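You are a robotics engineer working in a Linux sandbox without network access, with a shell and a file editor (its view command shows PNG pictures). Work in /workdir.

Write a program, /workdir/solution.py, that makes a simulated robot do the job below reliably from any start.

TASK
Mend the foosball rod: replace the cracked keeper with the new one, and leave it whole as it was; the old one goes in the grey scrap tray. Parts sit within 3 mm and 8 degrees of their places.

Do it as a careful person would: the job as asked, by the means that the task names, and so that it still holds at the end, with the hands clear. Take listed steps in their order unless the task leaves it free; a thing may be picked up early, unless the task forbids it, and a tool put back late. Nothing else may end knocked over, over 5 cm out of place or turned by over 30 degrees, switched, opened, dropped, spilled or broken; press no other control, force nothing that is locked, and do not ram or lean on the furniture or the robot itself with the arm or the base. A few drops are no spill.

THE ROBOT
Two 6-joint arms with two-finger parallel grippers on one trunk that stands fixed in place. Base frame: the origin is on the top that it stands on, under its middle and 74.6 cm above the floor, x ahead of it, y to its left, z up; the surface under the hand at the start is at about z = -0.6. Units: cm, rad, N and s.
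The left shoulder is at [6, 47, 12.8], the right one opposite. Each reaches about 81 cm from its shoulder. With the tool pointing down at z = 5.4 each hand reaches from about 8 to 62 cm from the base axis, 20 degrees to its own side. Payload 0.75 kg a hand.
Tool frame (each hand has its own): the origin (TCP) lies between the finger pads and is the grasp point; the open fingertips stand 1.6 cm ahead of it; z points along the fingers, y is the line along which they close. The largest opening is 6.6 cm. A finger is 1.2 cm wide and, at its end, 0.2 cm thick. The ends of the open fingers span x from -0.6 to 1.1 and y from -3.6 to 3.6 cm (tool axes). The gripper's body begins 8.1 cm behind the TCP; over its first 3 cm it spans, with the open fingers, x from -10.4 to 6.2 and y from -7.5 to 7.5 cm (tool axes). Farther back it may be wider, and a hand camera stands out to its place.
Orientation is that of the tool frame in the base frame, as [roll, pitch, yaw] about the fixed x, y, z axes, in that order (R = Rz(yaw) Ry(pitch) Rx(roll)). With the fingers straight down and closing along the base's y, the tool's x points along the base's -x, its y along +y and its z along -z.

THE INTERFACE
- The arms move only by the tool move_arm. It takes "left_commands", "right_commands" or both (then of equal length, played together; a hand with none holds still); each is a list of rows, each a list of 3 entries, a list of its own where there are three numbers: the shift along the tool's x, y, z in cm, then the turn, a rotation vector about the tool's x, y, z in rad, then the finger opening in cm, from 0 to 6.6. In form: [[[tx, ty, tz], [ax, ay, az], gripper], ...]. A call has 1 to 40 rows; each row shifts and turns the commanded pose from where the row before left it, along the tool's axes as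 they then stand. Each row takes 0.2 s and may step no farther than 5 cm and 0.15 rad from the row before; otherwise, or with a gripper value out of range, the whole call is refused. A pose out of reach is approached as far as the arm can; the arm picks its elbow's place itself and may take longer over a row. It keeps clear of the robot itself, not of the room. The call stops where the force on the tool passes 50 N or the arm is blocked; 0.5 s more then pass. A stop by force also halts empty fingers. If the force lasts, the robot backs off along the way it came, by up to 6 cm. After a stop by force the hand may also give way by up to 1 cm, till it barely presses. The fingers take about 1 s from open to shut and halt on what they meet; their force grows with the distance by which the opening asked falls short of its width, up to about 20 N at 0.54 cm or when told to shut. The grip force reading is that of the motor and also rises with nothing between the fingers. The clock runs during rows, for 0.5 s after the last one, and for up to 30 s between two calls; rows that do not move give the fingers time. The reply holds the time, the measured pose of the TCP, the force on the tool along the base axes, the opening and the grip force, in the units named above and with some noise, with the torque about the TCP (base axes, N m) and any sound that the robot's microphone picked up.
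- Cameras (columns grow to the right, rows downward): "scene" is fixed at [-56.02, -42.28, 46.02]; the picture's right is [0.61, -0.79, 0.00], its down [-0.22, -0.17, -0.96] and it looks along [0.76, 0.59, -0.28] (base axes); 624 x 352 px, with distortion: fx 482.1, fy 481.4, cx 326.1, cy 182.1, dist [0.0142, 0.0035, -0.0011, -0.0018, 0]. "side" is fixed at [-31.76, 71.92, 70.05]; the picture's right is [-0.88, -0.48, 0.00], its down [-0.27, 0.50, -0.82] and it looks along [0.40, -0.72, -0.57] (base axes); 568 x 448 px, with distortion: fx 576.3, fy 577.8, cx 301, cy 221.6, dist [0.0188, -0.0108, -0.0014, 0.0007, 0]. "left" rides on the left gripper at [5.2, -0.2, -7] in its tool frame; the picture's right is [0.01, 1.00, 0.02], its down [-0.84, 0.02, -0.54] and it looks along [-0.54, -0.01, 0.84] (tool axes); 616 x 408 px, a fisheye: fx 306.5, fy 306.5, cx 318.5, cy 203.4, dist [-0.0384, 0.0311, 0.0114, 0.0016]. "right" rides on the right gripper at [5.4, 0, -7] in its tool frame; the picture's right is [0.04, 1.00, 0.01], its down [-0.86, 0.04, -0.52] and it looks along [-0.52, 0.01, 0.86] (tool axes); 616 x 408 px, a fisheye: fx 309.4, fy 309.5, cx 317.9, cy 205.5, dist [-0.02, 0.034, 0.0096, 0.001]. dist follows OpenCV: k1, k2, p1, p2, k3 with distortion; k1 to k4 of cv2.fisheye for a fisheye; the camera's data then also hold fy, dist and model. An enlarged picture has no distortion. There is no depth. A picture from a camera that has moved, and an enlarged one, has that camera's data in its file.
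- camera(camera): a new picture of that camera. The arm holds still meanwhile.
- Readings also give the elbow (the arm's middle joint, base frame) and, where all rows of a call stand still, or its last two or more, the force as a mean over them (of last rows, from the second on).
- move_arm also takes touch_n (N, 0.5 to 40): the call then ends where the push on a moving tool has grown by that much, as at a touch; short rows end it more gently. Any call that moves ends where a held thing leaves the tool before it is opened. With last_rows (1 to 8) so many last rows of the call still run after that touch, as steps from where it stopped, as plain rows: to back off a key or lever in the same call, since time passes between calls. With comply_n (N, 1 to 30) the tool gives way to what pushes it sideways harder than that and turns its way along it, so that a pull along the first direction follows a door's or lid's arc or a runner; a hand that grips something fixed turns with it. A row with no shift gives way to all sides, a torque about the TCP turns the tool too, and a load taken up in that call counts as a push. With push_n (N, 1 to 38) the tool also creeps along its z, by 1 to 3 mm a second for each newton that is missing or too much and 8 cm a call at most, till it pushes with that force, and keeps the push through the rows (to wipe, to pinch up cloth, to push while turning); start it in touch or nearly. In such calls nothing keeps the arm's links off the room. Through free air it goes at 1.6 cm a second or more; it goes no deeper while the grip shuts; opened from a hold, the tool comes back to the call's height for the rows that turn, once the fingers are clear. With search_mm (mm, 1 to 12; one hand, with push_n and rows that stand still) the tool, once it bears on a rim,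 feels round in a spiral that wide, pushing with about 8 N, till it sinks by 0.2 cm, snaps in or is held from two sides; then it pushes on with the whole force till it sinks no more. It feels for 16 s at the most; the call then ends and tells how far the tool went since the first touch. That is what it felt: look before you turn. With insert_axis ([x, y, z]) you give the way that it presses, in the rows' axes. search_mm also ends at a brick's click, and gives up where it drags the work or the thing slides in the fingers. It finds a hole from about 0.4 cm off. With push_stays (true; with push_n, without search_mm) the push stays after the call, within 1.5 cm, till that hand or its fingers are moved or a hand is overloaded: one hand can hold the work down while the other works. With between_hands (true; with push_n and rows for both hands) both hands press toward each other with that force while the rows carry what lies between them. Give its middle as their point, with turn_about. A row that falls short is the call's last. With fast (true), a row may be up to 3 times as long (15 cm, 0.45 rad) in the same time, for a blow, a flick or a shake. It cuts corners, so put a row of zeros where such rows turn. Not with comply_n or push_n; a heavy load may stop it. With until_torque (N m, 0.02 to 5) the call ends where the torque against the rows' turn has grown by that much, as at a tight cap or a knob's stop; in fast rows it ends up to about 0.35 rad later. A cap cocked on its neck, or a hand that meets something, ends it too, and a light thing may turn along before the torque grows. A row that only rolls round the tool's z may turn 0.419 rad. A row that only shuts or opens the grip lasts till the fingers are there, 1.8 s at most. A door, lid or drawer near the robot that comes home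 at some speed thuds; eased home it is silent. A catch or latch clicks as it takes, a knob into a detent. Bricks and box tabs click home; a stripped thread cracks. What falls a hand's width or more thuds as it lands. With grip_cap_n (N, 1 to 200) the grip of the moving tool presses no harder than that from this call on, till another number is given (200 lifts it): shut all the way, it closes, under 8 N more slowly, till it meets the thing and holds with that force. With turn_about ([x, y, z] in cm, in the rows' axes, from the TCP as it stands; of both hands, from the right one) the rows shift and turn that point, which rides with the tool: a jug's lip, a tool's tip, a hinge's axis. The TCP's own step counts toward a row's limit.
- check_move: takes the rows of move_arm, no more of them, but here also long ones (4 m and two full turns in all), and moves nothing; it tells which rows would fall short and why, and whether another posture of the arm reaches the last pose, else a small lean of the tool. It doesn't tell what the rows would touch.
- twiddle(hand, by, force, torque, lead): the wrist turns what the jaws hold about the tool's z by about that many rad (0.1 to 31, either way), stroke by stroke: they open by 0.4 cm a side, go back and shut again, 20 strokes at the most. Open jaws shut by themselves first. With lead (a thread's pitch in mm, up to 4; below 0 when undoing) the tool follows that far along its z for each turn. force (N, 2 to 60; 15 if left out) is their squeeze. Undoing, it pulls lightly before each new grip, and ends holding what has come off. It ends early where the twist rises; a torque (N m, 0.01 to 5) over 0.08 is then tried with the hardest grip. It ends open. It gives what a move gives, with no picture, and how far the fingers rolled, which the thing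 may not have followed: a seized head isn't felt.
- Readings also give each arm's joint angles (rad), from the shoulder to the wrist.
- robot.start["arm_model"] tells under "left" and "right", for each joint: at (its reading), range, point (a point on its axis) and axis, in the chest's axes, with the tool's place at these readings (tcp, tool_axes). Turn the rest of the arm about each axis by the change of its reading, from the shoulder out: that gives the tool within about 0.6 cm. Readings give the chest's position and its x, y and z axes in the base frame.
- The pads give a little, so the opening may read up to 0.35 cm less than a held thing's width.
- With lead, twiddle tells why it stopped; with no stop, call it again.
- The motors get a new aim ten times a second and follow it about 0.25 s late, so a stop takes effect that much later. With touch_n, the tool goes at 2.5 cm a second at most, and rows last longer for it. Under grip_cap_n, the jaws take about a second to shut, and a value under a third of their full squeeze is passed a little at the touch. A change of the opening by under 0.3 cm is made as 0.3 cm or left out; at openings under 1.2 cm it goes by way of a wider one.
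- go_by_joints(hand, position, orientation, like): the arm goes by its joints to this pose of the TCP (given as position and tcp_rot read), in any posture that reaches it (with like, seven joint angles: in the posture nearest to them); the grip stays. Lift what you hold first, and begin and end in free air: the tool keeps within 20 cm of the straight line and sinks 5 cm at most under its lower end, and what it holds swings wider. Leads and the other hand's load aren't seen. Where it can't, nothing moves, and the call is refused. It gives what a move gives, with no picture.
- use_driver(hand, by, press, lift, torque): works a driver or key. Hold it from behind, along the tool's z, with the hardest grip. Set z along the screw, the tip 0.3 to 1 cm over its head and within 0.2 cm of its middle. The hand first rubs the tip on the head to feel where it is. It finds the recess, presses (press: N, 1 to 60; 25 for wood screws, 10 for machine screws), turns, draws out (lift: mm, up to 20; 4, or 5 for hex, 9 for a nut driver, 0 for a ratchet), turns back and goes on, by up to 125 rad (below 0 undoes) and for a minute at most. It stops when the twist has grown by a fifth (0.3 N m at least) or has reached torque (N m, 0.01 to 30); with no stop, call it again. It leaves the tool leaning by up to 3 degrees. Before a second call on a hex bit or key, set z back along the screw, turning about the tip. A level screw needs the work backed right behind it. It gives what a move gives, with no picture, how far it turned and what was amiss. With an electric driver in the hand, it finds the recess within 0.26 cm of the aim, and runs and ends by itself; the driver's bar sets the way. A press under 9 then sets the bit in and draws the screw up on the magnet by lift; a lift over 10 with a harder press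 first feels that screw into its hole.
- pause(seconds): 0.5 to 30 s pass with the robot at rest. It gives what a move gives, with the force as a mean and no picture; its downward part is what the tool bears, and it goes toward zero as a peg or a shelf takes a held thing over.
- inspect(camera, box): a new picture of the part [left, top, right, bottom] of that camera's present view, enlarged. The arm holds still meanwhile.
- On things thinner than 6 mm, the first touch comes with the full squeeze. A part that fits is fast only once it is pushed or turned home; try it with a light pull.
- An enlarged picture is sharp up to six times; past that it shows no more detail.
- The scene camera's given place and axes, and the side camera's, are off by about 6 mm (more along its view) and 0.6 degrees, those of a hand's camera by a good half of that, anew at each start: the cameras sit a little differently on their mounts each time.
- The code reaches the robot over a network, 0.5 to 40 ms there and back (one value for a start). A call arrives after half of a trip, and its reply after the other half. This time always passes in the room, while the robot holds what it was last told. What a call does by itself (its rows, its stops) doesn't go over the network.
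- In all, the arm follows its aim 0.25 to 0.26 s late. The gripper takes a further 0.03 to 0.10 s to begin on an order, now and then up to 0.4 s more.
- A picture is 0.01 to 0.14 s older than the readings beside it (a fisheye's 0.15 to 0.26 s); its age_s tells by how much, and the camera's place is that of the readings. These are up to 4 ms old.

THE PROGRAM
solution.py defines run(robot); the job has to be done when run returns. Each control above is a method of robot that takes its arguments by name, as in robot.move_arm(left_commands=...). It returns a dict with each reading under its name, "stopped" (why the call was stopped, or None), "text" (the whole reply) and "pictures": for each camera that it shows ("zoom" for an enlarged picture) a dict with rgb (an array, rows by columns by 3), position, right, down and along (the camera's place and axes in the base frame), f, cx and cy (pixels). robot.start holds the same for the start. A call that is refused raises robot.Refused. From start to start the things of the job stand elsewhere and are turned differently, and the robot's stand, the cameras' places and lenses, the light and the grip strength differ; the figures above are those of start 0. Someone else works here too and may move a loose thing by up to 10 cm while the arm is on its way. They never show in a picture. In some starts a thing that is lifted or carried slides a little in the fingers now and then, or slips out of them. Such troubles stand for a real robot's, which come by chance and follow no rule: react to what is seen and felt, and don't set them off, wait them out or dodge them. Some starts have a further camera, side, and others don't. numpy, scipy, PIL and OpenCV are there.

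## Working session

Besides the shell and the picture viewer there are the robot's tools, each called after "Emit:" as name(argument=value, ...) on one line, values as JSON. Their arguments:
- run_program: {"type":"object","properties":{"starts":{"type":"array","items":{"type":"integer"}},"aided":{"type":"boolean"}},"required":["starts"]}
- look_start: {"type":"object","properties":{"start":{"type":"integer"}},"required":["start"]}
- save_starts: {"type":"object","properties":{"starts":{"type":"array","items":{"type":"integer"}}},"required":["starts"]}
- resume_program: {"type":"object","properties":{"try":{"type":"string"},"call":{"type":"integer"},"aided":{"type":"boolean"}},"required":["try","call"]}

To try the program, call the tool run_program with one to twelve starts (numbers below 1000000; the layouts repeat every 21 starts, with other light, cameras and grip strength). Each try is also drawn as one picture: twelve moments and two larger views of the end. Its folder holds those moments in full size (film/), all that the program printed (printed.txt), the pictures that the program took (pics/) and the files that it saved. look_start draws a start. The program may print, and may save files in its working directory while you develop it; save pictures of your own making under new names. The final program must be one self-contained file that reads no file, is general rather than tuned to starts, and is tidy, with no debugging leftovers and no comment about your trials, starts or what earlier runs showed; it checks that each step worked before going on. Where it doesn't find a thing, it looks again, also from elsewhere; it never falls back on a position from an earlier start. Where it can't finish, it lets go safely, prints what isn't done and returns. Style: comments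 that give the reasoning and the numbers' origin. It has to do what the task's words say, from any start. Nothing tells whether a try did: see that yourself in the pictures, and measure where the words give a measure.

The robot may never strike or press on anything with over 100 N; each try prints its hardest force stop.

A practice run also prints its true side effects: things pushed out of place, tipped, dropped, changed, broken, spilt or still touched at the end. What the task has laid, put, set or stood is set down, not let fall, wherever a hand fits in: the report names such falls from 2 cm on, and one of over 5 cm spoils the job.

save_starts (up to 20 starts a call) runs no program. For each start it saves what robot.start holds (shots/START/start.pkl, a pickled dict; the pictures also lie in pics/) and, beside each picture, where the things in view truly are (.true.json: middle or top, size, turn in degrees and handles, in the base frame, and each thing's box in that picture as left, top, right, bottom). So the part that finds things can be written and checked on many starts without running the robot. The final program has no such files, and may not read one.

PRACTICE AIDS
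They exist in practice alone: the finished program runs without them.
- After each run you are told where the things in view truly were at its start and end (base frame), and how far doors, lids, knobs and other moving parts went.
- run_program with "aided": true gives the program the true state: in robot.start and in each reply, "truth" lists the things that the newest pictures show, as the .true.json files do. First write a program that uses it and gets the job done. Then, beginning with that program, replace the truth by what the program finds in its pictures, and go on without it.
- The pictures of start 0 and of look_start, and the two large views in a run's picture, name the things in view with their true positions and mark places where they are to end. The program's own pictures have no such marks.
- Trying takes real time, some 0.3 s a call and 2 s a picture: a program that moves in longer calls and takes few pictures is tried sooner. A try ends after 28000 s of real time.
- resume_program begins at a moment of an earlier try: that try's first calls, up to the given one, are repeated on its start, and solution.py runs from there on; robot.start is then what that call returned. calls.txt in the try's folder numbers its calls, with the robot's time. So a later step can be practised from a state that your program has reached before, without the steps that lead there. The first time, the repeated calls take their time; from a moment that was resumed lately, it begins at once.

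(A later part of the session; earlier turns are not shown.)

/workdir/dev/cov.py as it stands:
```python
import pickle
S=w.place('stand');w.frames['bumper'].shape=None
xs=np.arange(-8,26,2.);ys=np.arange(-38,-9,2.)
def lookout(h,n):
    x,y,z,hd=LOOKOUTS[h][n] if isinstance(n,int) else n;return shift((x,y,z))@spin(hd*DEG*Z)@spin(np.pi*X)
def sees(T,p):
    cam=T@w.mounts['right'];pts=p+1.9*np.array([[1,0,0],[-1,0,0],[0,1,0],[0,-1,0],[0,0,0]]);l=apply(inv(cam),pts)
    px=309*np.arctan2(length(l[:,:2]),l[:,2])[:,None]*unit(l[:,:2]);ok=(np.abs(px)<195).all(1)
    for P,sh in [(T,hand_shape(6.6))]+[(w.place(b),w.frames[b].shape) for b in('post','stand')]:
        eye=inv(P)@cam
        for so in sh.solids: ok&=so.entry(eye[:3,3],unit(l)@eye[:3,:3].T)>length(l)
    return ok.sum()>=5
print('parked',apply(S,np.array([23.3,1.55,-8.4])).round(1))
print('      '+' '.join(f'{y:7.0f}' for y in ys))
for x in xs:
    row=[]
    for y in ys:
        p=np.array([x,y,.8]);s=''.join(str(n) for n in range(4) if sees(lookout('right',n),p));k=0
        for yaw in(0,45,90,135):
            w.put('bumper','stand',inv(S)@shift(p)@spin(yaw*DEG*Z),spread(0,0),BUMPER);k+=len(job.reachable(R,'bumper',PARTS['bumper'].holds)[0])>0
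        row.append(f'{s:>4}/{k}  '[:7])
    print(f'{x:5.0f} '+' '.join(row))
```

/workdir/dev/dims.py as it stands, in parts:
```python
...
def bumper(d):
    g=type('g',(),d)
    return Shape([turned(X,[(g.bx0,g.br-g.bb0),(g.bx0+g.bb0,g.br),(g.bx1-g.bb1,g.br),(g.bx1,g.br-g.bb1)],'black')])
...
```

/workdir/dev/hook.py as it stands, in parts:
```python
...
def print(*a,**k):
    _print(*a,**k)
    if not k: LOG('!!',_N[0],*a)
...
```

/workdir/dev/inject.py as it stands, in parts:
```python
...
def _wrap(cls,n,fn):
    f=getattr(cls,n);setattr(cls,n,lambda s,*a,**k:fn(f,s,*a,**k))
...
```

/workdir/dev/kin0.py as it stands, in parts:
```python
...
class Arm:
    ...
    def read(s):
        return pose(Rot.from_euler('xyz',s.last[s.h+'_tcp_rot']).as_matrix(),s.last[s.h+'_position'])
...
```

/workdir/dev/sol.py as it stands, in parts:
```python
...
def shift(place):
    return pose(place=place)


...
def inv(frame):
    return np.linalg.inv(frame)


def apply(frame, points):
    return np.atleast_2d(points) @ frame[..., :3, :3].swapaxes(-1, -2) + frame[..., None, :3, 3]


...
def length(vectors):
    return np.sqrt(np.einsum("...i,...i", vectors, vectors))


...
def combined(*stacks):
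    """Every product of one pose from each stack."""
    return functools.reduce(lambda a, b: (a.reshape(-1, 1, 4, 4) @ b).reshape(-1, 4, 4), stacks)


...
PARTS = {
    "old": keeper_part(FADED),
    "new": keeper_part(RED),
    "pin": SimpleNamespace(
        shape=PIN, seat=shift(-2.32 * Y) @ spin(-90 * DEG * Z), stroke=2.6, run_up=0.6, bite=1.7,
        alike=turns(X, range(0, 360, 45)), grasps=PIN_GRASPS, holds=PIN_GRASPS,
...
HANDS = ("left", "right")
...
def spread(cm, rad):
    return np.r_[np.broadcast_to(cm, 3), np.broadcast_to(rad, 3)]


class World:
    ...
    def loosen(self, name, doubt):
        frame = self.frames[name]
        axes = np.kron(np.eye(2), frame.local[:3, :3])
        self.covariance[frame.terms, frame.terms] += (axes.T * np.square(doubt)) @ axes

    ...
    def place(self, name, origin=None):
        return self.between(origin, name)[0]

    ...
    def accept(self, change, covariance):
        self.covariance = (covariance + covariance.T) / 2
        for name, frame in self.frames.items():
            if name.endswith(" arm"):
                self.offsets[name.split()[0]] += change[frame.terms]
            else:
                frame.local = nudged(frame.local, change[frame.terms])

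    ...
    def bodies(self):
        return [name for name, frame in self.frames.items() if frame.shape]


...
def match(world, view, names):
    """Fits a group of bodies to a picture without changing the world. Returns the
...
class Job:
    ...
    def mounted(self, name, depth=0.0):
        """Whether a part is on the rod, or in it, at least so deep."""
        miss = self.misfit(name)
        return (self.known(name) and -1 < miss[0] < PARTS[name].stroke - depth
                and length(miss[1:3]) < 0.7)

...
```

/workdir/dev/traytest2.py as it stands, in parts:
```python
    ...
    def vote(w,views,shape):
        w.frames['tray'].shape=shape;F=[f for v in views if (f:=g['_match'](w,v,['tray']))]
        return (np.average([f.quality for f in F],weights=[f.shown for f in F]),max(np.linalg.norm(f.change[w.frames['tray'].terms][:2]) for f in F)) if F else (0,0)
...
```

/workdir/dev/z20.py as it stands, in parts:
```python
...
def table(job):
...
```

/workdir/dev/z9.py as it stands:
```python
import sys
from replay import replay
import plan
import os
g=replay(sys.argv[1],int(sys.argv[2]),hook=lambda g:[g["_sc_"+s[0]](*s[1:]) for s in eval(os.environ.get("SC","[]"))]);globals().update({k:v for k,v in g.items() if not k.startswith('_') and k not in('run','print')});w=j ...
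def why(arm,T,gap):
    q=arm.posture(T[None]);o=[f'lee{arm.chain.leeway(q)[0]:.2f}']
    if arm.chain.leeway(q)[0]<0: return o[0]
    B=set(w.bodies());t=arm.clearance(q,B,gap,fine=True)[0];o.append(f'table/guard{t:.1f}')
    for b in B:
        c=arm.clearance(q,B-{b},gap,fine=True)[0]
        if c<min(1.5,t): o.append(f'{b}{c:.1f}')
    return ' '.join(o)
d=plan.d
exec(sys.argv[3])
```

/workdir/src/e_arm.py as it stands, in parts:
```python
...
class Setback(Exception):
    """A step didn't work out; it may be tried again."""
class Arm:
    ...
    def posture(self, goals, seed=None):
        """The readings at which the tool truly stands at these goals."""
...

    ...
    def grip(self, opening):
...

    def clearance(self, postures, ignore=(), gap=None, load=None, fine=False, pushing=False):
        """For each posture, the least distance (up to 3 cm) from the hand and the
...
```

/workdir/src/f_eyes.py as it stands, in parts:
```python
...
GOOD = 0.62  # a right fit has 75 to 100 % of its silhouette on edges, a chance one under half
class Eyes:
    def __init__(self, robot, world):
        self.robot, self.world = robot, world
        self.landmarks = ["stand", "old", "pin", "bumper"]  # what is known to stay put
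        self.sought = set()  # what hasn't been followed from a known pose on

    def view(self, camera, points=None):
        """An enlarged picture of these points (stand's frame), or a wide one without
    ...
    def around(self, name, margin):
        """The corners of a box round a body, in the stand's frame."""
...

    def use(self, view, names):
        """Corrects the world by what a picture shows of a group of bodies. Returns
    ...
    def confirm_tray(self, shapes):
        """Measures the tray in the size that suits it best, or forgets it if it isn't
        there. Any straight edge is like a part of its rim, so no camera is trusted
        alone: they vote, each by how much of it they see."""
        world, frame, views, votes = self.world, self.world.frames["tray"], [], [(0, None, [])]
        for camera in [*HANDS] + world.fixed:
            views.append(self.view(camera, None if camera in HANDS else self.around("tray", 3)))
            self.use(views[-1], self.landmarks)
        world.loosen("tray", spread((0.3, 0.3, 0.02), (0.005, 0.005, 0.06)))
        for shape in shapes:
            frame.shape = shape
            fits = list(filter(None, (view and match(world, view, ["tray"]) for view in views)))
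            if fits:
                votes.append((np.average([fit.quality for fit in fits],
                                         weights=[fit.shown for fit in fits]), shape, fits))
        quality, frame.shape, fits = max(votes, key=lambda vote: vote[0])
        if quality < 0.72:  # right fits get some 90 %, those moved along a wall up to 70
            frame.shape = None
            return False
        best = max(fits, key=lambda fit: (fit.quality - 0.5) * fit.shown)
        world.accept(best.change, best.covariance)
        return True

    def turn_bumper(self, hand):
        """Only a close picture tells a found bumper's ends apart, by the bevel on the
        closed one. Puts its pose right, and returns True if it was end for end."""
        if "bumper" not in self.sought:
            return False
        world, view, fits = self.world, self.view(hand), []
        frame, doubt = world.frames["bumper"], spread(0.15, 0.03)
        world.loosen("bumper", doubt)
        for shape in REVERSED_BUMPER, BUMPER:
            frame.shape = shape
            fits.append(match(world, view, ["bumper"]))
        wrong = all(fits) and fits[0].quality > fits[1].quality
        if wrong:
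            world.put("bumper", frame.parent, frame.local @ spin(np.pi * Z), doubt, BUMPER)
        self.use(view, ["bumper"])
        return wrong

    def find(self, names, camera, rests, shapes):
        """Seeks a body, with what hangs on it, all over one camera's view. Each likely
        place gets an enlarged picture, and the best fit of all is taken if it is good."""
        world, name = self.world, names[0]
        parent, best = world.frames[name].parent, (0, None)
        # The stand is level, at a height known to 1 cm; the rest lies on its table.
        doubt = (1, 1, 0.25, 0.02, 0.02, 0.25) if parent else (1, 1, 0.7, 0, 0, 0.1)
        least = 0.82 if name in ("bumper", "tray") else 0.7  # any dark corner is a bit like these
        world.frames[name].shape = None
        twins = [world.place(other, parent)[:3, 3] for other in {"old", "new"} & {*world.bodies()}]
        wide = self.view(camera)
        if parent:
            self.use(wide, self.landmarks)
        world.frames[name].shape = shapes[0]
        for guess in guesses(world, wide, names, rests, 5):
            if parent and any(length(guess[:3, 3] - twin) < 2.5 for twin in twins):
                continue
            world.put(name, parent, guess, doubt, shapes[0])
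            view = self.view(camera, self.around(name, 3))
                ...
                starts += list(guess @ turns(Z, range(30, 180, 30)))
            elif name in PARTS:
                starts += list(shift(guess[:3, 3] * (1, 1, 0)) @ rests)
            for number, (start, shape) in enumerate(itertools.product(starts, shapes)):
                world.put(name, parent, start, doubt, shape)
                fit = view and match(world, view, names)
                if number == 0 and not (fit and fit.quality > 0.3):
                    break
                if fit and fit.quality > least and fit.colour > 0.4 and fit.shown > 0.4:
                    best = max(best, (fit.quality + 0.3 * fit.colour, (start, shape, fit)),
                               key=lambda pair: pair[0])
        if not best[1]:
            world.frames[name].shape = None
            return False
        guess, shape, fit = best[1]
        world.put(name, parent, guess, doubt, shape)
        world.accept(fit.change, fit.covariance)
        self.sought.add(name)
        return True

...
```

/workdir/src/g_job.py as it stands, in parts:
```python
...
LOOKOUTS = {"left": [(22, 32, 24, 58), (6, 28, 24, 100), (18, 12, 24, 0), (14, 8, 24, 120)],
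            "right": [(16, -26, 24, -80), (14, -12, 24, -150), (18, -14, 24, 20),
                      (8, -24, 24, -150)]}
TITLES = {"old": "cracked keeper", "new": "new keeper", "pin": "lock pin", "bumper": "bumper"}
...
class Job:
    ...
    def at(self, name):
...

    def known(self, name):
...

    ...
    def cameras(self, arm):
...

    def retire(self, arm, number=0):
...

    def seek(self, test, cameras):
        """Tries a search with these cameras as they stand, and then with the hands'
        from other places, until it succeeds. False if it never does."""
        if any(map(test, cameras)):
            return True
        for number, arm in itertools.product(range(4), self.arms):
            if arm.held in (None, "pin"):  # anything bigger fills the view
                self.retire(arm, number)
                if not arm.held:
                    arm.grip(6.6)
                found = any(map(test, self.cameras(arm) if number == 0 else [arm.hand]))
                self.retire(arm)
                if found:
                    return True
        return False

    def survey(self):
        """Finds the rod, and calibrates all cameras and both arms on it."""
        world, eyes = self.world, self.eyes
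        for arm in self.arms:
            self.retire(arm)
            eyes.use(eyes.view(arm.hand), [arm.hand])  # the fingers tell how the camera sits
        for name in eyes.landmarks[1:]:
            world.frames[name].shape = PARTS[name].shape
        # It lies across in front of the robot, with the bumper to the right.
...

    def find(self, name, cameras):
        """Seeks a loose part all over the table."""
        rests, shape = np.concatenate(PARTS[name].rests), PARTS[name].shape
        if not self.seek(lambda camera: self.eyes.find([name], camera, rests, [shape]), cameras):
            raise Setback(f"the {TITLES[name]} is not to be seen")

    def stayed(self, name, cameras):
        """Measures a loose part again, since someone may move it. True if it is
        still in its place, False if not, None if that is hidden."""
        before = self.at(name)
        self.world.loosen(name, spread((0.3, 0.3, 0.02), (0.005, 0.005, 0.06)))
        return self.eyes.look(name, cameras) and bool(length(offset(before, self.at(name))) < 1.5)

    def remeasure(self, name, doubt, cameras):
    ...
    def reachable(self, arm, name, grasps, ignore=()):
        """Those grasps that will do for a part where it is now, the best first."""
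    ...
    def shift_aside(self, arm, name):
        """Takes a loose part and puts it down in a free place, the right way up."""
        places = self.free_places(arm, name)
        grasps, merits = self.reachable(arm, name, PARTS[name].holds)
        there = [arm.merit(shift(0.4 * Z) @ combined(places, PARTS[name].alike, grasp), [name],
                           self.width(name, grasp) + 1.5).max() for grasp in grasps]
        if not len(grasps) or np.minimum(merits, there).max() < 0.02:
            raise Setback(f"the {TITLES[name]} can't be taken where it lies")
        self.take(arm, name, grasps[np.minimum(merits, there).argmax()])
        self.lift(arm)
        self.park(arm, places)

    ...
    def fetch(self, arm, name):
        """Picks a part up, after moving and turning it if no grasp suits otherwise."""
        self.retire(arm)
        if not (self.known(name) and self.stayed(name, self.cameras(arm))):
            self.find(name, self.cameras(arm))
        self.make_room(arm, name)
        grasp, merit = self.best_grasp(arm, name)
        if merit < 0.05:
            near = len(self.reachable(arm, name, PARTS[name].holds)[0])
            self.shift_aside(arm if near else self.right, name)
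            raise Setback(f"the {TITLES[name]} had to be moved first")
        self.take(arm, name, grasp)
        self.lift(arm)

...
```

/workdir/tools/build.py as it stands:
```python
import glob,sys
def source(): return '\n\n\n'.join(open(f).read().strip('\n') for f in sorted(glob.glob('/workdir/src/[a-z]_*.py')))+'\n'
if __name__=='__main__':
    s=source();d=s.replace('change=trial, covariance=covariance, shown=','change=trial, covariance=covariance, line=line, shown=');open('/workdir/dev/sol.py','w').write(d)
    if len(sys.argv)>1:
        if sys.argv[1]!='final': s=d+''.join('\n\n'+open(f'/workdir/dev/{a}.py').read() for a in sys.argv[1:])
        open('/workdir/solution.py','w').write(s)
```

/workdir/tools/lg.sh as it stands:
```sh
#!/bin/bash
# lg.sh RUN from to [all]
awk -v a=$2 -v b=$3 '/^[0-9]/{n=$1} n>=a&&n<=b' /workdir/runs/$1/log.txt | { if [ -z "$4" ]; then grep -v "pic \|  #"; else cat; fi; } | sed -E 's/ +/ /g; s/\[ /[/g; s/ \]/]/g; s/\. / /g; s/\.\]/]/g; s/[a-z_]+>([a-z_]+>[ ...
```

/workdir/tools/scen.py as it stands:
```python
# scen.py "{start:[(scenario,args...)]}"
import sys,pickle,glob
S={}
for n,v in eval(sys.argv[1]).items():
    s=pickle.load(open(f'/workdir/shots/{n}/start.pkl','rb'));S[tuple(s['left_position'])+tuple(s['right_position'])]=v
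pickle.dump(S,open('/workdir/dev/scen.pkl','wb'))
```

View /workdir/pics/m.png

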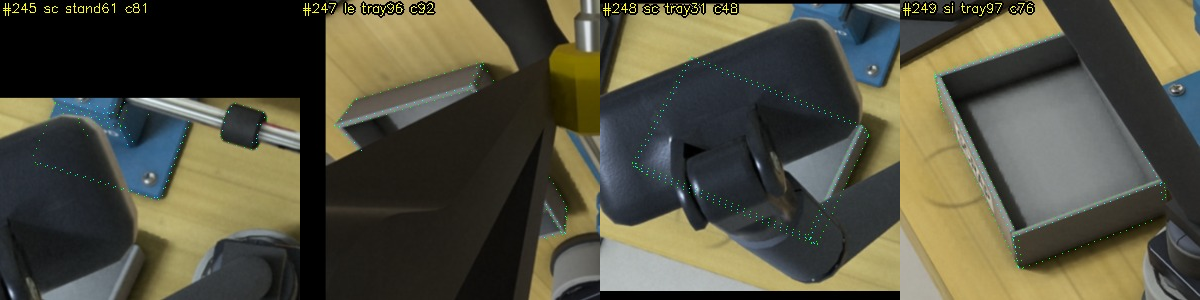

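```bash
cd /workdir && cp -r src old/v36 && python3 - <<'E'
def sub(p,*pairs):
    s=open(p).read()
    for a,b in pairs:
        assert s.count(a)==1,(p,a,s.count(a))
        s=s.replace(a,b)
    open(p,'w').write(s)
p='src/f_eyes.py';s=open(p).read()
old=s[s.index('        world, frame, views, votes = self.world'):s.index('    def turn_bumper')]
sub(p,(old,'''        world, frame, views, votes = self.world, self.world.frames["tray"], {}, [(0, None, {})]
        for camera in [*HANDS] + [camera for camera in world.fixed if camera not in self.blocked]:
            views[camera] = self.view(camera, None if camera in HANDS else self.around("tray", 3))
            self.use(views[camera], self.landmarks)
        world.loosen("tray", spread((0.3, 0.3, 0.02), (0.005, 0.005, 0.06)))
        for shape in shapes:
            frame.shape = shape
            fits = {camera: fit for camera, view in views.items()
                    if (fit := view and match(world, view, ["tray"]))}
            if fits:
                qualities, shares = np.array([(fit.quality, fit.shown) for fit in fits.values()]).T
                votes.append((np.average(qualities, weights=shares), shape, fits))
        quality, frame.shape, fits = max(votes, key=lambda vote: vote[0])
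        # Right fits get some 90 %, those moved along a wall up to 70. A right fit of most of
        # the outline overrules the rest: the head of the robot's post may block a camera.
        if quality < 0.72 and not any(f.quality > 0.9 and f.shown > 0.7 for f in fits.values()):
            frame.shape = None
            return False
        self.blocked |= {camera for camera, fit in fits.items() if fit.quality < GOOD}
        best = max(fits.values(), key=lambda fit: (fit.quality - 0.5) * fit.shown)
        world.accept(best.change, best.covariance)
        return True

'''),
('''        self.sought = set()  # what hasn't been followed from a known pose on
''','''        self.finds = {}  # for each part that had to be sought, where it was found
        self.blocked = set()  # cameras that have no good view of the tray
'''),
('''        if "bumper" not in self.sought:
''','''        if "bumper" not in self.finds:
'''),
('''    def find(self, names, camera, rests, shapes):
        """Seeks a body, with what hangs on it, all over one camera's view. Each likely
        place gets an enlarged picture, and the best fit of all is taken if it is good."""
''','''    def find(self, names, camera, rests, shapes, twins=()):
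        """Seeks a body, with what hangs on it, all over one camera's view, except at
        the places of known look-alikes. Each likely place gets an enlarged picture,
        and the best fit of all is taken if it is good."""
'''),
('''        least = 0.82 if name in ("bumper", "tray") else 0.7  # any dark corner is a bit like these
        world.frames[name].shape = None
        twins = [world.place(other, parent)[:3, 3] for other in {"old", "new"} & {*world.bodies()}]
''','''        # Any dark corner is a bit like the tray, and much like half a bumper.
        least, shown = {"tray": (0.82, 0.4), "bumper": (0.82, 0.7)}.get(name, (0.7, 0.4))
        world.frames[name].shape = None
'''),
('fit.colour > 0.4 and fit.shown > 0.4:','fit.colour > 0.4 and fit.shown > shown:'),
('''        self.sought.add(name)
''',''))
p='src/g_job.py';s=open(p).read()
old=s[s.index('    def seek(self'):s.index('    def survey(self')]
old2=s[s.index('    def find(self, name, cameras)'):s.index('    def stayed(self')]
sub(p,(old,'''    def seek(self, test, cameras):
        """Tries a search with these cameras as they stand, then with their hand from
        other places, and then with the other hand. False if it never succeeds."""
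        if any(map(test, cameras)):
            return True
        for arm in sorted(self.arms, key=lambda arm: arm.hand not in cameras):
            if arm.held not in (None, "pin"):  # anything bigger fills the view
                continue
            for number in range(len(LOOKOUTS[arm.hand])):
                self.retire(arm, number)
                if not arm.held:
                    arm.grip(6.6)
                found = any(map(test, self.cameras(arm) if number == 0 else [arm.hand]))
                self.retire(arm)
                if found:
                    return True
        return False

'''),(old2,'''    def find(self, name, cameras):
        """Seeks a loose part all over the table."""
        rests, shapes = np.concatenate(PARTS[name].rests), [PARTS[name].shape]
        finds = self.eyes.finds.setdefault(name, [])
        # What was found in one place twice, and came to nothing both times, is something else.
        twins = [a for a, b in itertools.combinations(finds, 2) if length(a - b) < 1]
        twins += [self.at(other)[:3, 3] for other in {"old", "new"} - {name} if self.known(other)]
        if not self.seek(lambda eye: self.eyes.find([name], eye, rests, shapes, twins), cameras):
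            finds.clear()
            raise Setback(f"the {TITLES[name]} is not to be seen")
        finds.append(self.at(name)[:3, 3])

'''),
('''            "right": [(16, -26, 24, -80), (14, -12, 24, -150), (18, -14, 24, 20),
                      (8, -24, 24, -150)]}''','''            "right": [(16, -26, 24, -80), (10, -24, 24, 20), (14, -12, 24, -150),
                      (18, -14, 24, 20), (8, -24, 24, -150)]}'''),
('''            raise Setback(f"the {TITLES[name]} can't be taken where it lies")
''','''            self.world.frames[name].shape = None  # it may be a false find, so it is sought anew
            raise Setback(f"the {TITLES[name]} can't be taken where it lies")
'''))
E
python3 tools/build.py hook; awk 'length>100' src/*.py; cd dev; export OMP_NUM_THREADS=1; cat > cov2.py <<'E'
exec(open('/workdir/dev/cov.py').read().split("print('parked'")[0])
for c in [(10,-24,24,20),(12,-24,24,30),(10,-25,24,0),(10,-24,24,50)]:
    T=lookout('right',c);print(c,why(R,inv(S)@T,6.6))
    for x in xs[:12:2].tolist()+[2,6,10]: print(f'{x:5.0f} '+''.join('#' if sees(T,np.array([x,y,.8])) else '.' for y in ys),end=' |')
    print()
E
python3 z9.py 048_start369 60 "$(cat cov2.py)" 2>&1 | tail -8 | cut -c1-220
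```

```text
(10, -24, 24, 20) lee0.59 table/guard3.0
   -8 ##########..... |   -4 ##########...## |    0 ##############. |    4 .############.. |    8 ############### |   12 ########....... |    2 .############.. |    6 .#############. |   10 ###########.... |
(12, -24, 24, 30) lee0.59 table/guard3.0
   -8 ########......# |   -4 #########...### |    0 #############.. |    4 #############.. |    8 .#############. |   12 ##########..... |    2 ############... |    6 ############### |   10 ############... |
(10, -25, 24, 0) lee0.58 table/guard3.0
   -8 .############.. |   -4 ..##########... |    0 ..##########... |    4 ##############. |    8 ############### |   12 #####....###### |    2 .############.. |    6 ############### |   10 ############### |
(10, -24, 24, 50) lee0.48 table/guard3.0
   -8 #####....#####. |   -4 #######.####### |    0 ##############. |    4 ############... |    8 ##########..... |   12 .#######....... |    2 #############.. |    6 ###########.... |   10 #########...... |
```

```bash
cd /workdir && python3 - <<'E'
p='src/g_job.py';s=open(p).read()
for a,b in [('''            self.world.frames[name].shape = None  # it may be a false find, so it is sought anew
''',''),('''            near = len(self.reachable(arm, name, PARTS[name].holds)[0])
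            self.shift_aside(arm if near else self.right, name)
            raise Setback(f"the {TITLES[name]} had to be moved first")
''','''            for mover in arm, self.right:
                if len(self.reachable(mover, name, PARTS[name].holds)[0]):
                    self.shift_aside(mover, name)
                    raise Setback(f"the {TITLES[name]} had to be moved first")
            self.world.frames[name].shape = None  # it may be a false find, so it is sought anew
            raise Setback(f"the {TITLES[name]} seems to be out of reach")
''')]:
    assert s.count(a)==1;s=s.replace(a,b)
open(p,'w').write(s)
E
echo ok
```

```text
ok
```

Emit:
save_starts(starts=[369,374])

```text
shots/369: start.pkl, pics/000_scene.true.json, pics/000_right.true.json, pics/000_left.true.json, pics/000_side.true.json
shots/374: start.pkl, pics/000_scene.true.json, pics/000_right.true.json, pics/000_left.true.json, pics/000_side.true.json
```

```bash
cd /workdir && python3 tools/scen.py "{369:[],374:[('noside',)]}" && python3 tools/build.py hook inject
```

```text
(no output)
```

Emit:
run_program(starts=[369,374], aided=true)

```text
start 369: the program ran to its end; ended at 466 s after 396 calls; force stops 0; side effects: none; picture: runs/050_start369/film.png
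truly, at the start (base frame, cm): new keeper middle [11.9, -20.7, 5.7], turned -77.0 degrees; yellow lock pin middle [8.4, -2.2, 9.2], turned -104.0 degrees; black end bumper middle [6.2, -14.6, 9.2], turned 76.0 degrees; cracked keeper middle [9.4, -2.4, 7.1], turned -104.0 degrees; grey scrap tray top [0.2, 17.8, -0.4], turned -97.0 degrees; leaflet middle [36.4, -11.6, 12.5], turned -111.0 degrees; figure holder middle [-0.3, -12.1, 0.9], turned 64.0 degrees; grey scrap tray middle [0.2, 17.8, 1.1], turned -97.0 degrees
truly, at the end (base frame, cm): new keeper middle [9.3, -2.4, 7.1], turned -104.0 degrees; yellow lock pin middle [8.5, -2.2, 9.2], turned -104.0 degrees; black end bumper middle [6.2, -14.6, 9.2], turned 166.0 degrees; cracked keeper middle [-0.3, 16.5, 1.4], turned -109.0 degrees; grey scrap tray top [0.2, 17.8, -0.4], turned -97.0 degrees; leaflet middle [36.4, -11.6, 12.5], turned -111.0 degrees; figure holder middle [-0.3, -12.1, 0.9], turned 64.0 degrees; grey scrap tray middle [0.2, 17.8, 1.1], turned -97.0 degrees
SCENARIO []
The rod is mended.

start 374: the program ran to its end; ended at 533 s after 372 calls; force stops 0; side effects: none; picture: runs/050_start374/film.png
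truly, at the start (base frame, cm): new keeper middle [20.3, 0.2, 5.7], turned 94.0 degrees; yellow lock pin middle [9.8, -0.6, 9.1], turned -100.0 degrees; black end bumper middle [8.6, -13.1, 9.1], turned 80.0 degrees; cracked keeper middle [10.8, -0.8, 7.0], turned -100.0 degrees; grey scrap tray top [-0.4, 20.0, -0.5], turned -105.0 degrees; leaflet middle [38.3, 1.4, 12.4], turned -97.0 degrees
truly, at the end (base frame, cm): new keeper middle [10.8, -0.7, 7.0], turned 80.0 degrees; yellow lock pin middle [9.9, -0.6, 9.1], turned -100.0 degrees; black end bumper middle [8.6, -13.1, 9.1], turned 170.0 degrees; cracked keeper middle [-0.3, 19.8, 1.3], turned 62.0 degrees; grey scrap tray top [-0.4, 20.0, -0.5], turned -105.0 degrees; figure holder middle [-4.6, -13.1, 0.8], turned -49.0 degrees; grey scrap tray middle [-0.4, 20.0, 0.9], turned -105.0 degrees; leaflet middle [38.3, 1.4, 12.4], turned -97.0 degrees
SCENARIO [('noside',)]
Setback: the cracked keeper doesn't get down to its place.
Setback: the lock pin isn't home.
The rod is mended.
```

```bash
cd /workdir && N=$(grep -m1 "doesn't get down" runs/050_start374/log.txt | cut -d' ' -f2); grep "confirm tray" runs/050_start374/log.txt; W=210 tools/lg.sh 050_start374 $((N-14)) $((N+30))
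cat >> dev/inject.py <<'E'
def _sc_parkat(x,y,dx,dy):
    """the bumper is parked at this place (base frame), and believed elsewhere when it is taken"""
    c=[0,0]
    def g(f,s,arm,n):
        if n!='bumper' or c[0]: return f(s,arm,n)
        c[0]=1;p=apply(inv(s.world.place('stand')),np.array([[x,y,0.]]))*(1,1,0);return combined(shift(p),PARTS[n].rests[0])
    def h(f,s,arm,n,*a):
        if n=='bumper' and not s.mounted(n) and not c[1]: c[1]=1;fr=s.world.frames[n];fr.local=shift((dx,dy,0))@fr.local;print('MOVED')
        return f(s,arm,n,*a)
    _wrap(Job,'free_places',g);_wrap(Job,'take',h)
E
python3 tools/scen.py "{369:[('parkat',3,-33,-7,3)],4:[('parkat',9,-32,-8,0),('noside',)]}" && python3 tools/build.py hook inject
```

```text
   => confirm tray True 16 [-18.53 -14.6   -9.95   0.51   0.27 175.2 ] [18.23 11.37  7.1 ]
   => confirm tray True 1 [-18.59 -14.55  -9.99   0.37   0.63 174.97] [18.23 11.37  7.1 ]
   => confirm tray True 1 [-18.58 -14.55 -10.01   0.36   0.88 174.87] [18.23 11.37  7.1 ]
   => confirm tray True 1 [-18.58 -14.59 -10.02   0.33   1.08 174.8 ] [18.23 11.37  7.1 ]
   => confirm tray True 1 [-18.57 -14.6  -10.03   0.32   1.23 174.8 ] [18.23 11.37  7.1 ]
   => confirm tray True 1 [-18.55 -14.65 -10.07   0.57   1.1  175.21] [18.23 11.37  7.1 ]
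 => confirm tray True 1 [-18.59 -14.55 -9.99 0.37 0.63 174.97] [18.23 11.37 7.1]
 => check_hold old [15.3 0.4 2.61 -0.23 -0.46 -0.05] hand [0.22 0.01 0.66] x [-0.76 -0 -0.65]
154 t207 r carry>travel 38 p [-0.07 -3.44 23.59] F [9 3 -7] g 2.76 28.5
155 t215 r carry>travel 37 p [-17.08 -13.41 -0.37] F [-4 -1 3] g 2.72 29.0
 => check_hold old [-17.17 -13.52 -1.07 -12.32 64.35 0.31] hand [0.22 0.01 0.66] x [-0.76 -0 -0.65]
 => confirm tray True 1 [-18.58 -14.55 -10.01 0.36 0.88 174.87] [18.23 11.37 7.1]
160 t218 r scrap>settle 9 p [-17.24 -13.19 -3.1] F [-2 -1 3] g 2.72 29.2
161 t222 r step>scrap 17 p [-16.4 -13.68 -4.57] F [-13 -1 6] g 2.76 28.7
162 t223 r set_down>slide 5 p [-16.22 -13.89 -5.3] F [-0 1 10] g 2.76 28.9
163 t225 r set_down>slide 5 p [-16.03 -14.16 -6.58] F [-5 -0 13] g 2.76 28.8
164 t226 r set_down>slide 5 p [-16.12 -14.2 -6.59] F [-5 1 16] g 2.76 28.7 right hand out of reach, approached as far as the arm can: row 2 (row 2: the arm would meet the robot's body; short by 0.4 cm and 0.0 r
165 t228 r set_down>slide>relax 7 p [-16.52 -14.22 -4.84] F [-4 -1 -4] g 2.76 29.4
!! 165 Setback: the cracked keeper doesn't get down to its place.
166 t229 r recover>relax 7 p [-16.61 -14.24 -4.27] F [-3 -1 -5] g 2.76 28.8
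167 t235 r retire>travel 23 p [-3.62 -0.16 12.39] F [-11 -1 1] g 2.76 29.1
168 t240 r retire>travel 22 p [23.96 9.37 14.9] F [-6 1 4] g 2.72 28.7
 => confirm tray True 1 [-18.58 -14.59 -10.02 0.33 1.08 174.8] [18.23 11.37 7.1]
 => check_hold old [24.24 9.47 14.26 -9.18 53.7 18.2] hand [0.32 0.01 0.65] x [-0.6 -0 -0.8]
172 t246 r carry>travel 23 p [-6.93 2.99 14.39] F [10 0 -4] g 2.72 29.2
173 t251 r carry>travel 23 p [-16.72 -13.45 0.47] F [2 -0 -4] g 2.72 28.4
 => check_hold old [-16.64 -13.74 -0.23 -7.14 67.54 -26.25] hand [0.32 0.01 0.65] x [-0.6 -0 -0.8]
 => confirm tray True 1 [-18.57 -14.6 -10.03 0.32 1.23 174.8] [18.23 11.37 7.1]
178 t254 r scrap>settle 9 p [-16.92 -13.17 -3.69] F [-18 -4 -1] g 2.72 29.3
179 t258 r step>scrap 17 p [-16.29 -14.47 -4.94] F [-4 -0 9] g 2.72 29.0
180 t259 r set_down>slide 5 p [-16.35 -14.53 -4.98] F [-1 0 9] g 2.72 28.7
181 t262 r set_down>slide 9 p [-16.19 -14.92 -6.37] F [10 2 10] g 2.72 29.7
182 t263 r set_down>slide 5 p [-16.49 -15.02 -6.44] F [-8 -0 17] g 2.72 28.4
183 t265 r set_down>slide>relax 7 p [-16.46 -15.02 -6.44] F [1 2 8] g 2.72 28.7
184 t267 r set_down>let_go>grip 5 p [-16.5 -15.05 -6.44] F [-1 -0 -0] g 4.24 0.1
185 t270 r set_down>let_go>withdraw 14 p [-13.91 -13.7 -1.35] F [-13 -3 -1] g 4.24 0.0
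 => let_go old [-16.34 -15.19 -7.57 14.17 89.05 -14.67]
190 t279 r put_on>fetch>retire>travel 36 p [24.14 9.58 14.89] F [-6 1 2] g 4.24 0.2
 => stayed new [-2.56 9.2 -1.39 -0.11 -0.28 14.02]
 => stayed bumper [10.63 -4.15 -8.36 1.1 -0.87 -0.43]
195 t282 r put_on>fetch>take>grip 5 p [24.12 9.55 14.87] F [-1 1 1] g 4.24 0.1
```

Emit:
run_program(starts=[369,4], aided=true)

```text
start 369: the program ran to its end; ended at 1475 s after 1272 calls; force stops 0; side effects: none; picture: runs/051_start369/film.png
truly, at the start (base frame, cm): new keeper middle [11.9, -20.7, 5.7], turned -77.0 degrees; yellow lock pin middle [8.4, -2.2, 9.2], turned -104.0 degrees; black end bumper middle [6.2, -14.6, 9.2], turned 76.0 degrees; cracked keeper middle [9.4, -2.4, 7.1], turned -104.0 degrees; grey scrap tray top [0.2, 17.8, -0.4], turned -97.0 degrees; leaflet middle [36.4, -11.6, 12.5], turned -111.0 degrees; figure holder middle [-0.3, -12.1, 0.9], turned 64.0 degrees; grey scrap tray middle [0.2, 17.8, 1.1], turned -97.0 degrees
truly, at the end (base frame, cm): new keeper middle [9.4, -2.4, 7.1], turned -104.0 degrees; yellow lock pin middle [8.4, -2.2, 9.2], turned -104.0 degrees; black end bumper middle [2.7, -34.2, 0.8], turned 110.0 degrees; cracked keeper middle [-0.1, 16.6, 1.4], turned -109.0 degrees; grey scrap tray top [0.2, 17.8, -0.4], turned -97.0 degrees; leaflet middle [36.4, -11.6, 12.5], turned -111.0 degrees; figure holder middle [-0.3, -12.1, 0.9], turned 64.0 degrees; grey scrap tray middle [0.2, 17.8, 1.1], turned -97.0 degrees
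SCENARIO [('parkat', 3, -33, -7, 3)]
Setback: the hand met something.
Setback: the bumper seems to be out of reach.
MOVED
Setback: the bumper doesn't show where it was.
Setback: the bumper seems to be out of reach.
Setback: the bumper is not to be seen.
Setback: the bumper doesn't show where it was.
Setback: the bumper is not to be seen.
Setback: the bumper doesn't show where it was.
Setback: the bumper is not to be seen.
Setback: the bumper doesn't show where it was.
Setback: the bumper is not to be seen.
Setback: the bumper doesn't show where it was.
Setback: the bumper is not to be seen.
Setback: the bumper doesn't show where it was.
Setback: the bumper doesn't show where it was.
Not done: the bumper isn't home on the rod.

start 4: the program ran to its end; ended at 1060 s after 759 calls; force stops 0; side effects: none; picture: runs/051_start4/film.png
truly, at the start (base frame, cm): new keeper middle [23.7, -7.5, 5.9], turned -54.0 degrees; yellow lock pin middle [19.6, -1.0, 9.4], turned -94.0 degrees; black end bumper middle [19.7, -13.6, 9.4], turned 86.0 degrees; cracked keeper middle [20.6, -1.1, 7.3], turned -94.0 degrees; grey scrap tray top [9.0, 17.2, -0.2], turned -95.0 degrees; leaflet middle [41.2, 8.8, 12.6], turned -95.0 degrees; figure holder middle [13.2, -11.0, 1.1], turned -53.0 degrees; grey scrap tray middle [9.0, 17.2, 1.2], turned -95.0 degrees
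truly, at the end (base frame, cm): new keeper middle [20.6, -1.1, 7.3], turned -94.0 degrees; yellow lock pin middle [19.7, -1.0, 9.4], turned -93.0 degrees; black end bumper middle [10.0, -33.0, 1.0], turned 94.0 degrees; cracked keeper middle [8.7, 16.3, 1.6], turned 86.0 degrees; grey scrap tray top [9.0, 17.7, -0.2], turned -95.0 degrees; figure holder middle [13.2, -11.0, 1.1], turned -53.0 degrees; grey scrap tray middle [9.0, 17.7, 1.2], turned -95.0 degrees; leaflet middle [41.2, 8.8, 12.6], turned -95.0 degrees
SCENARIO [('parkat', 9, -32, -8, 0), ('noside',)]
Setback: the bumper seems to be out of reach.
Setback: the bumper seems to be out of reach.
Setback: the bumper seems to be out of reach.
Setback: the bumper is not to be seen.
Setback: the bumper seems to be out of reach.
Setback: the bumper seems to be out of reach.
Setback: the bumper is not to be seen.
Setback: the bumper seems to be out of reach.
Setback: the bumper seems to be out of reach.
Setback: the bumper is not to be seen.
Setback: the bumper seems to be out of reach.
Setback: the bumper seems to be out of reach.
Setback: the bumper is not to be seen.
Setback: the bumper seems to be out of reach.
Not done: the bumper isn't home on the rod.
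```

```bash
cd /workdir && grep -E "^!!|=> (let_go|find) bumper" runs/051_start369/log.txt | cut -c1-120 | head -20;  grep -E "^!!|=> (let_go|find) bumper" runs/051_start4/log.txt | cut -c1-120 | head -6; cd dev; export OMP_NUM_THREADS=1; cat > rch.py <<'E'
print(w.place('bumper')[:3].round(2))
G=PARTS['bumper'].holds;T=job.at('bumper')@G;q=R.posture(T);c=np.nan_to_num(R.clearance(q,['bumper'],4.8,fine=True),nan=-9)
for i in np.argsort(-c)[:12]:
    t=T[i];print((w.place('stand')@t)[:3,2].round(1),(w.place('stand')@t)[:3,0].round(1),q[i].round(1),why(R,t,4.8),'|',why(R,t@shift(-3*Z),4.8),'|',why(R,t@shift(-7*Z),4.8))
E
(python3 z9.py 051_start4 $(grep -m1 "out of reach\.$" ../runs/051_start4/log.txt | cut -d' ' -f2) "$(cat rch.py)" > /tmp/a.txt 2>&1 < /dev/null &) ; sleep 1; pkill -f z9.py; SC="[('parkat',9,-32,-8,0),('noside',)]" python3 z9.py 051_start4 $(grep -m1 "out of reach\.$" ../runs/051_start4/log.txt | cut -d' ' -f2) "$(cat rch.py)" 2>&1 | tail -15 | cut -c1-200
```

```text
!! 0 SCENARIO [('parkat', 3, -33, -7, 3)]
   => let_go bumper [ 19.88   1.56  -8.46   0.34  -1.55 124.26]
!! 108 Setback: the hand met something.
!! 327 Setback: the bumper seems to be out of reach.
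   => find bumper [20.09  1.28 -8.27  1.93 88.84 -0.64]
!! 352 MOVED
   => find bumper [ 19.88   1.57  -8.39   0.22  -0.09 123.98]
!! 364 Setback: the bumper doesn't show where it was.
!! 370 Setback: the bumper seems to be out of reach.
   => find bumper [ -5.51   1.96  -8.31  -0.   -90.    -0.  ]
!! 483 Setback: the bumper is not to be seen.
   => find bumper [ 19.99   1.44  -8.23   0.16 -91.25  -0.47]
   => find bumper [20.08  1.29 -8.28  1.83 88.84 -0.85]
!! 530 Setback: the bumper doesn't show where it was.
   => find bumper [-20.51  29.09  -8.31   0.   -90.    -0.  ]
!! 660 Setback: the bumper is not to be seen.
   => find bumper [20.09  1.28 -8.28  1.89 88.88 -0.57]
   => find bumper [20.08  1.28 -8.28  1.33 88.7  -0.55]
!! 710 Setback: the bumper doesn't show where it was.
   => find bumper [-8.65 -7.51 -8.41  0.   -0.   -0.  ]
!! 0 SCENARIO [('parkat', 9, -32, -8, 0), ('noside',)]
   => let_go bumper [ 19.7   -8.28  -8.28   0.4    0.46 -81.26]
!! 294 Setback: the bumper seems to be out of reach.
   => find bumper [ 20.02  -8.3   -8.23  -0.08  -0.2  -81.29]
!! 302 Setback: the bumper seems to be out of reach.
   => find bumper [ 20.    -8.28  -8.25  -0.03  -0.2  -81.25]
[[ -1.     0.06  -0.04   8.66]
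 [ -0.07  -0.87   0.5  -33.12]
 [ -0.01   0.5    0.87   1.12]]
[-0.9 -0.1 -0.5] [ 0.5  0.  -0.9] [ 0.7  0.3  2.5  0.5  1.3 -2.9] lee0.10 table/guard0.0 leaflet-0.1 | lee0.13 table/guard1.6 leaflet-1.7 | lee0.16 table/guard3.0 leaflet-3.8
[-0.8 -0.1 -0.7] [-0.6 -0.   0.8] [0.7 0.2 2.5 0.5 1.2 0.3] lee0.57 table/guard-0.2 | lee0.65 table/guard1.1 leaflet-1.1 | lee0.76 table/guard3.0 leaflet-2.5
[-0.8 -0.1 -0.7] [ 0.6  0.  -0.8] [ 0.7  0.1  2.5  0.5  1.2 -2.9] lee0.18 table/guard-0.3 | lee0.20 table/guard1.0 | lee0.23 table/guard3.0 leaflet0.5
[-0.6 -0.4 -0.7] [-0.8  0.3  0.6] [1.  0.2 2.4 0.3 1.3 0.9] lee0.70 table/guard-0.8 | lee0.79 table/guard2.6 leaflet1.0 | lee0.71 table/guard3.0 leaflet0.2
[ 0.7 -0.3 -0.7] [0.7 0.4 0.6] [ 2.1  0.2  2.5 -0.5  1.2 -1. ] lee0.57 table/guard-0.8 | lee0.64 table/guard1.1 | lee0.76 table/guard3.0
[ 0.5 -0.4 -0.7] [0.8 0.3 0.4] [ 2.   0.1  2.5 -0.4  1.1 -1.1] lee0.57 table/guard-0.9 | lee0.65 table/guard1.4 | lee0.76 table/guard3.0
[-0.7 -0.4 -0.6] [-0.7  0.3  0.7] [0.9 0.3 2.4 0.3 1.3 0.8] lee0.73 table/guard-0.9 | lee0.78 table/guard1.1 leaflet-1.5 | lee0.66 table/guard3.0 leaflet-3.0
[-0.5 -0.5 -0.8] [-0.9  0.2  0.4] [1.1 0.1 2.4 0.2 1.2 1. ] lee0.68 table/guard-0.9 | lee0.76 table/guard3.0 | lee0.75 table/guard3.0
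[ 0.8 -0.3 -0.6] [0.6 0.4 0.7] [ 2.2  0.3  2.5 -0.5  1.2 -0.9] lee0.57 table/guard-0.9 | lee0.64 table/guard0.7 | lee0.73 table/guard2.9
[-0.6 -0.  -0.8] [-0.8 -0.1  0.6] [0.8 0.  2.6 0.5 1.1 0.3] lee0.51 table/guard-1.1 | lee0.58 table/guard0.4 | lee0.69 table/guard2.2 leaflet0.3
[ 0.4 -0.4 -0.8] [0.9 0.2 0.3] [ 1.8  0.   2.5 -0.3  1.1 -1.3] lee0.58 table/guard-1.2 | lee0.66 table/guard1.7 | lee0.77 table/guard3.0
[-0.3 -0.5 -0.8] [-1.   0.1  0.3] [1.2 0.1 2.5 0.1 1.1 1.2] lee0.66 table/guard-1.2 | lee0.74 table/guard3.0 | lee0.79 table/guard3.0
```

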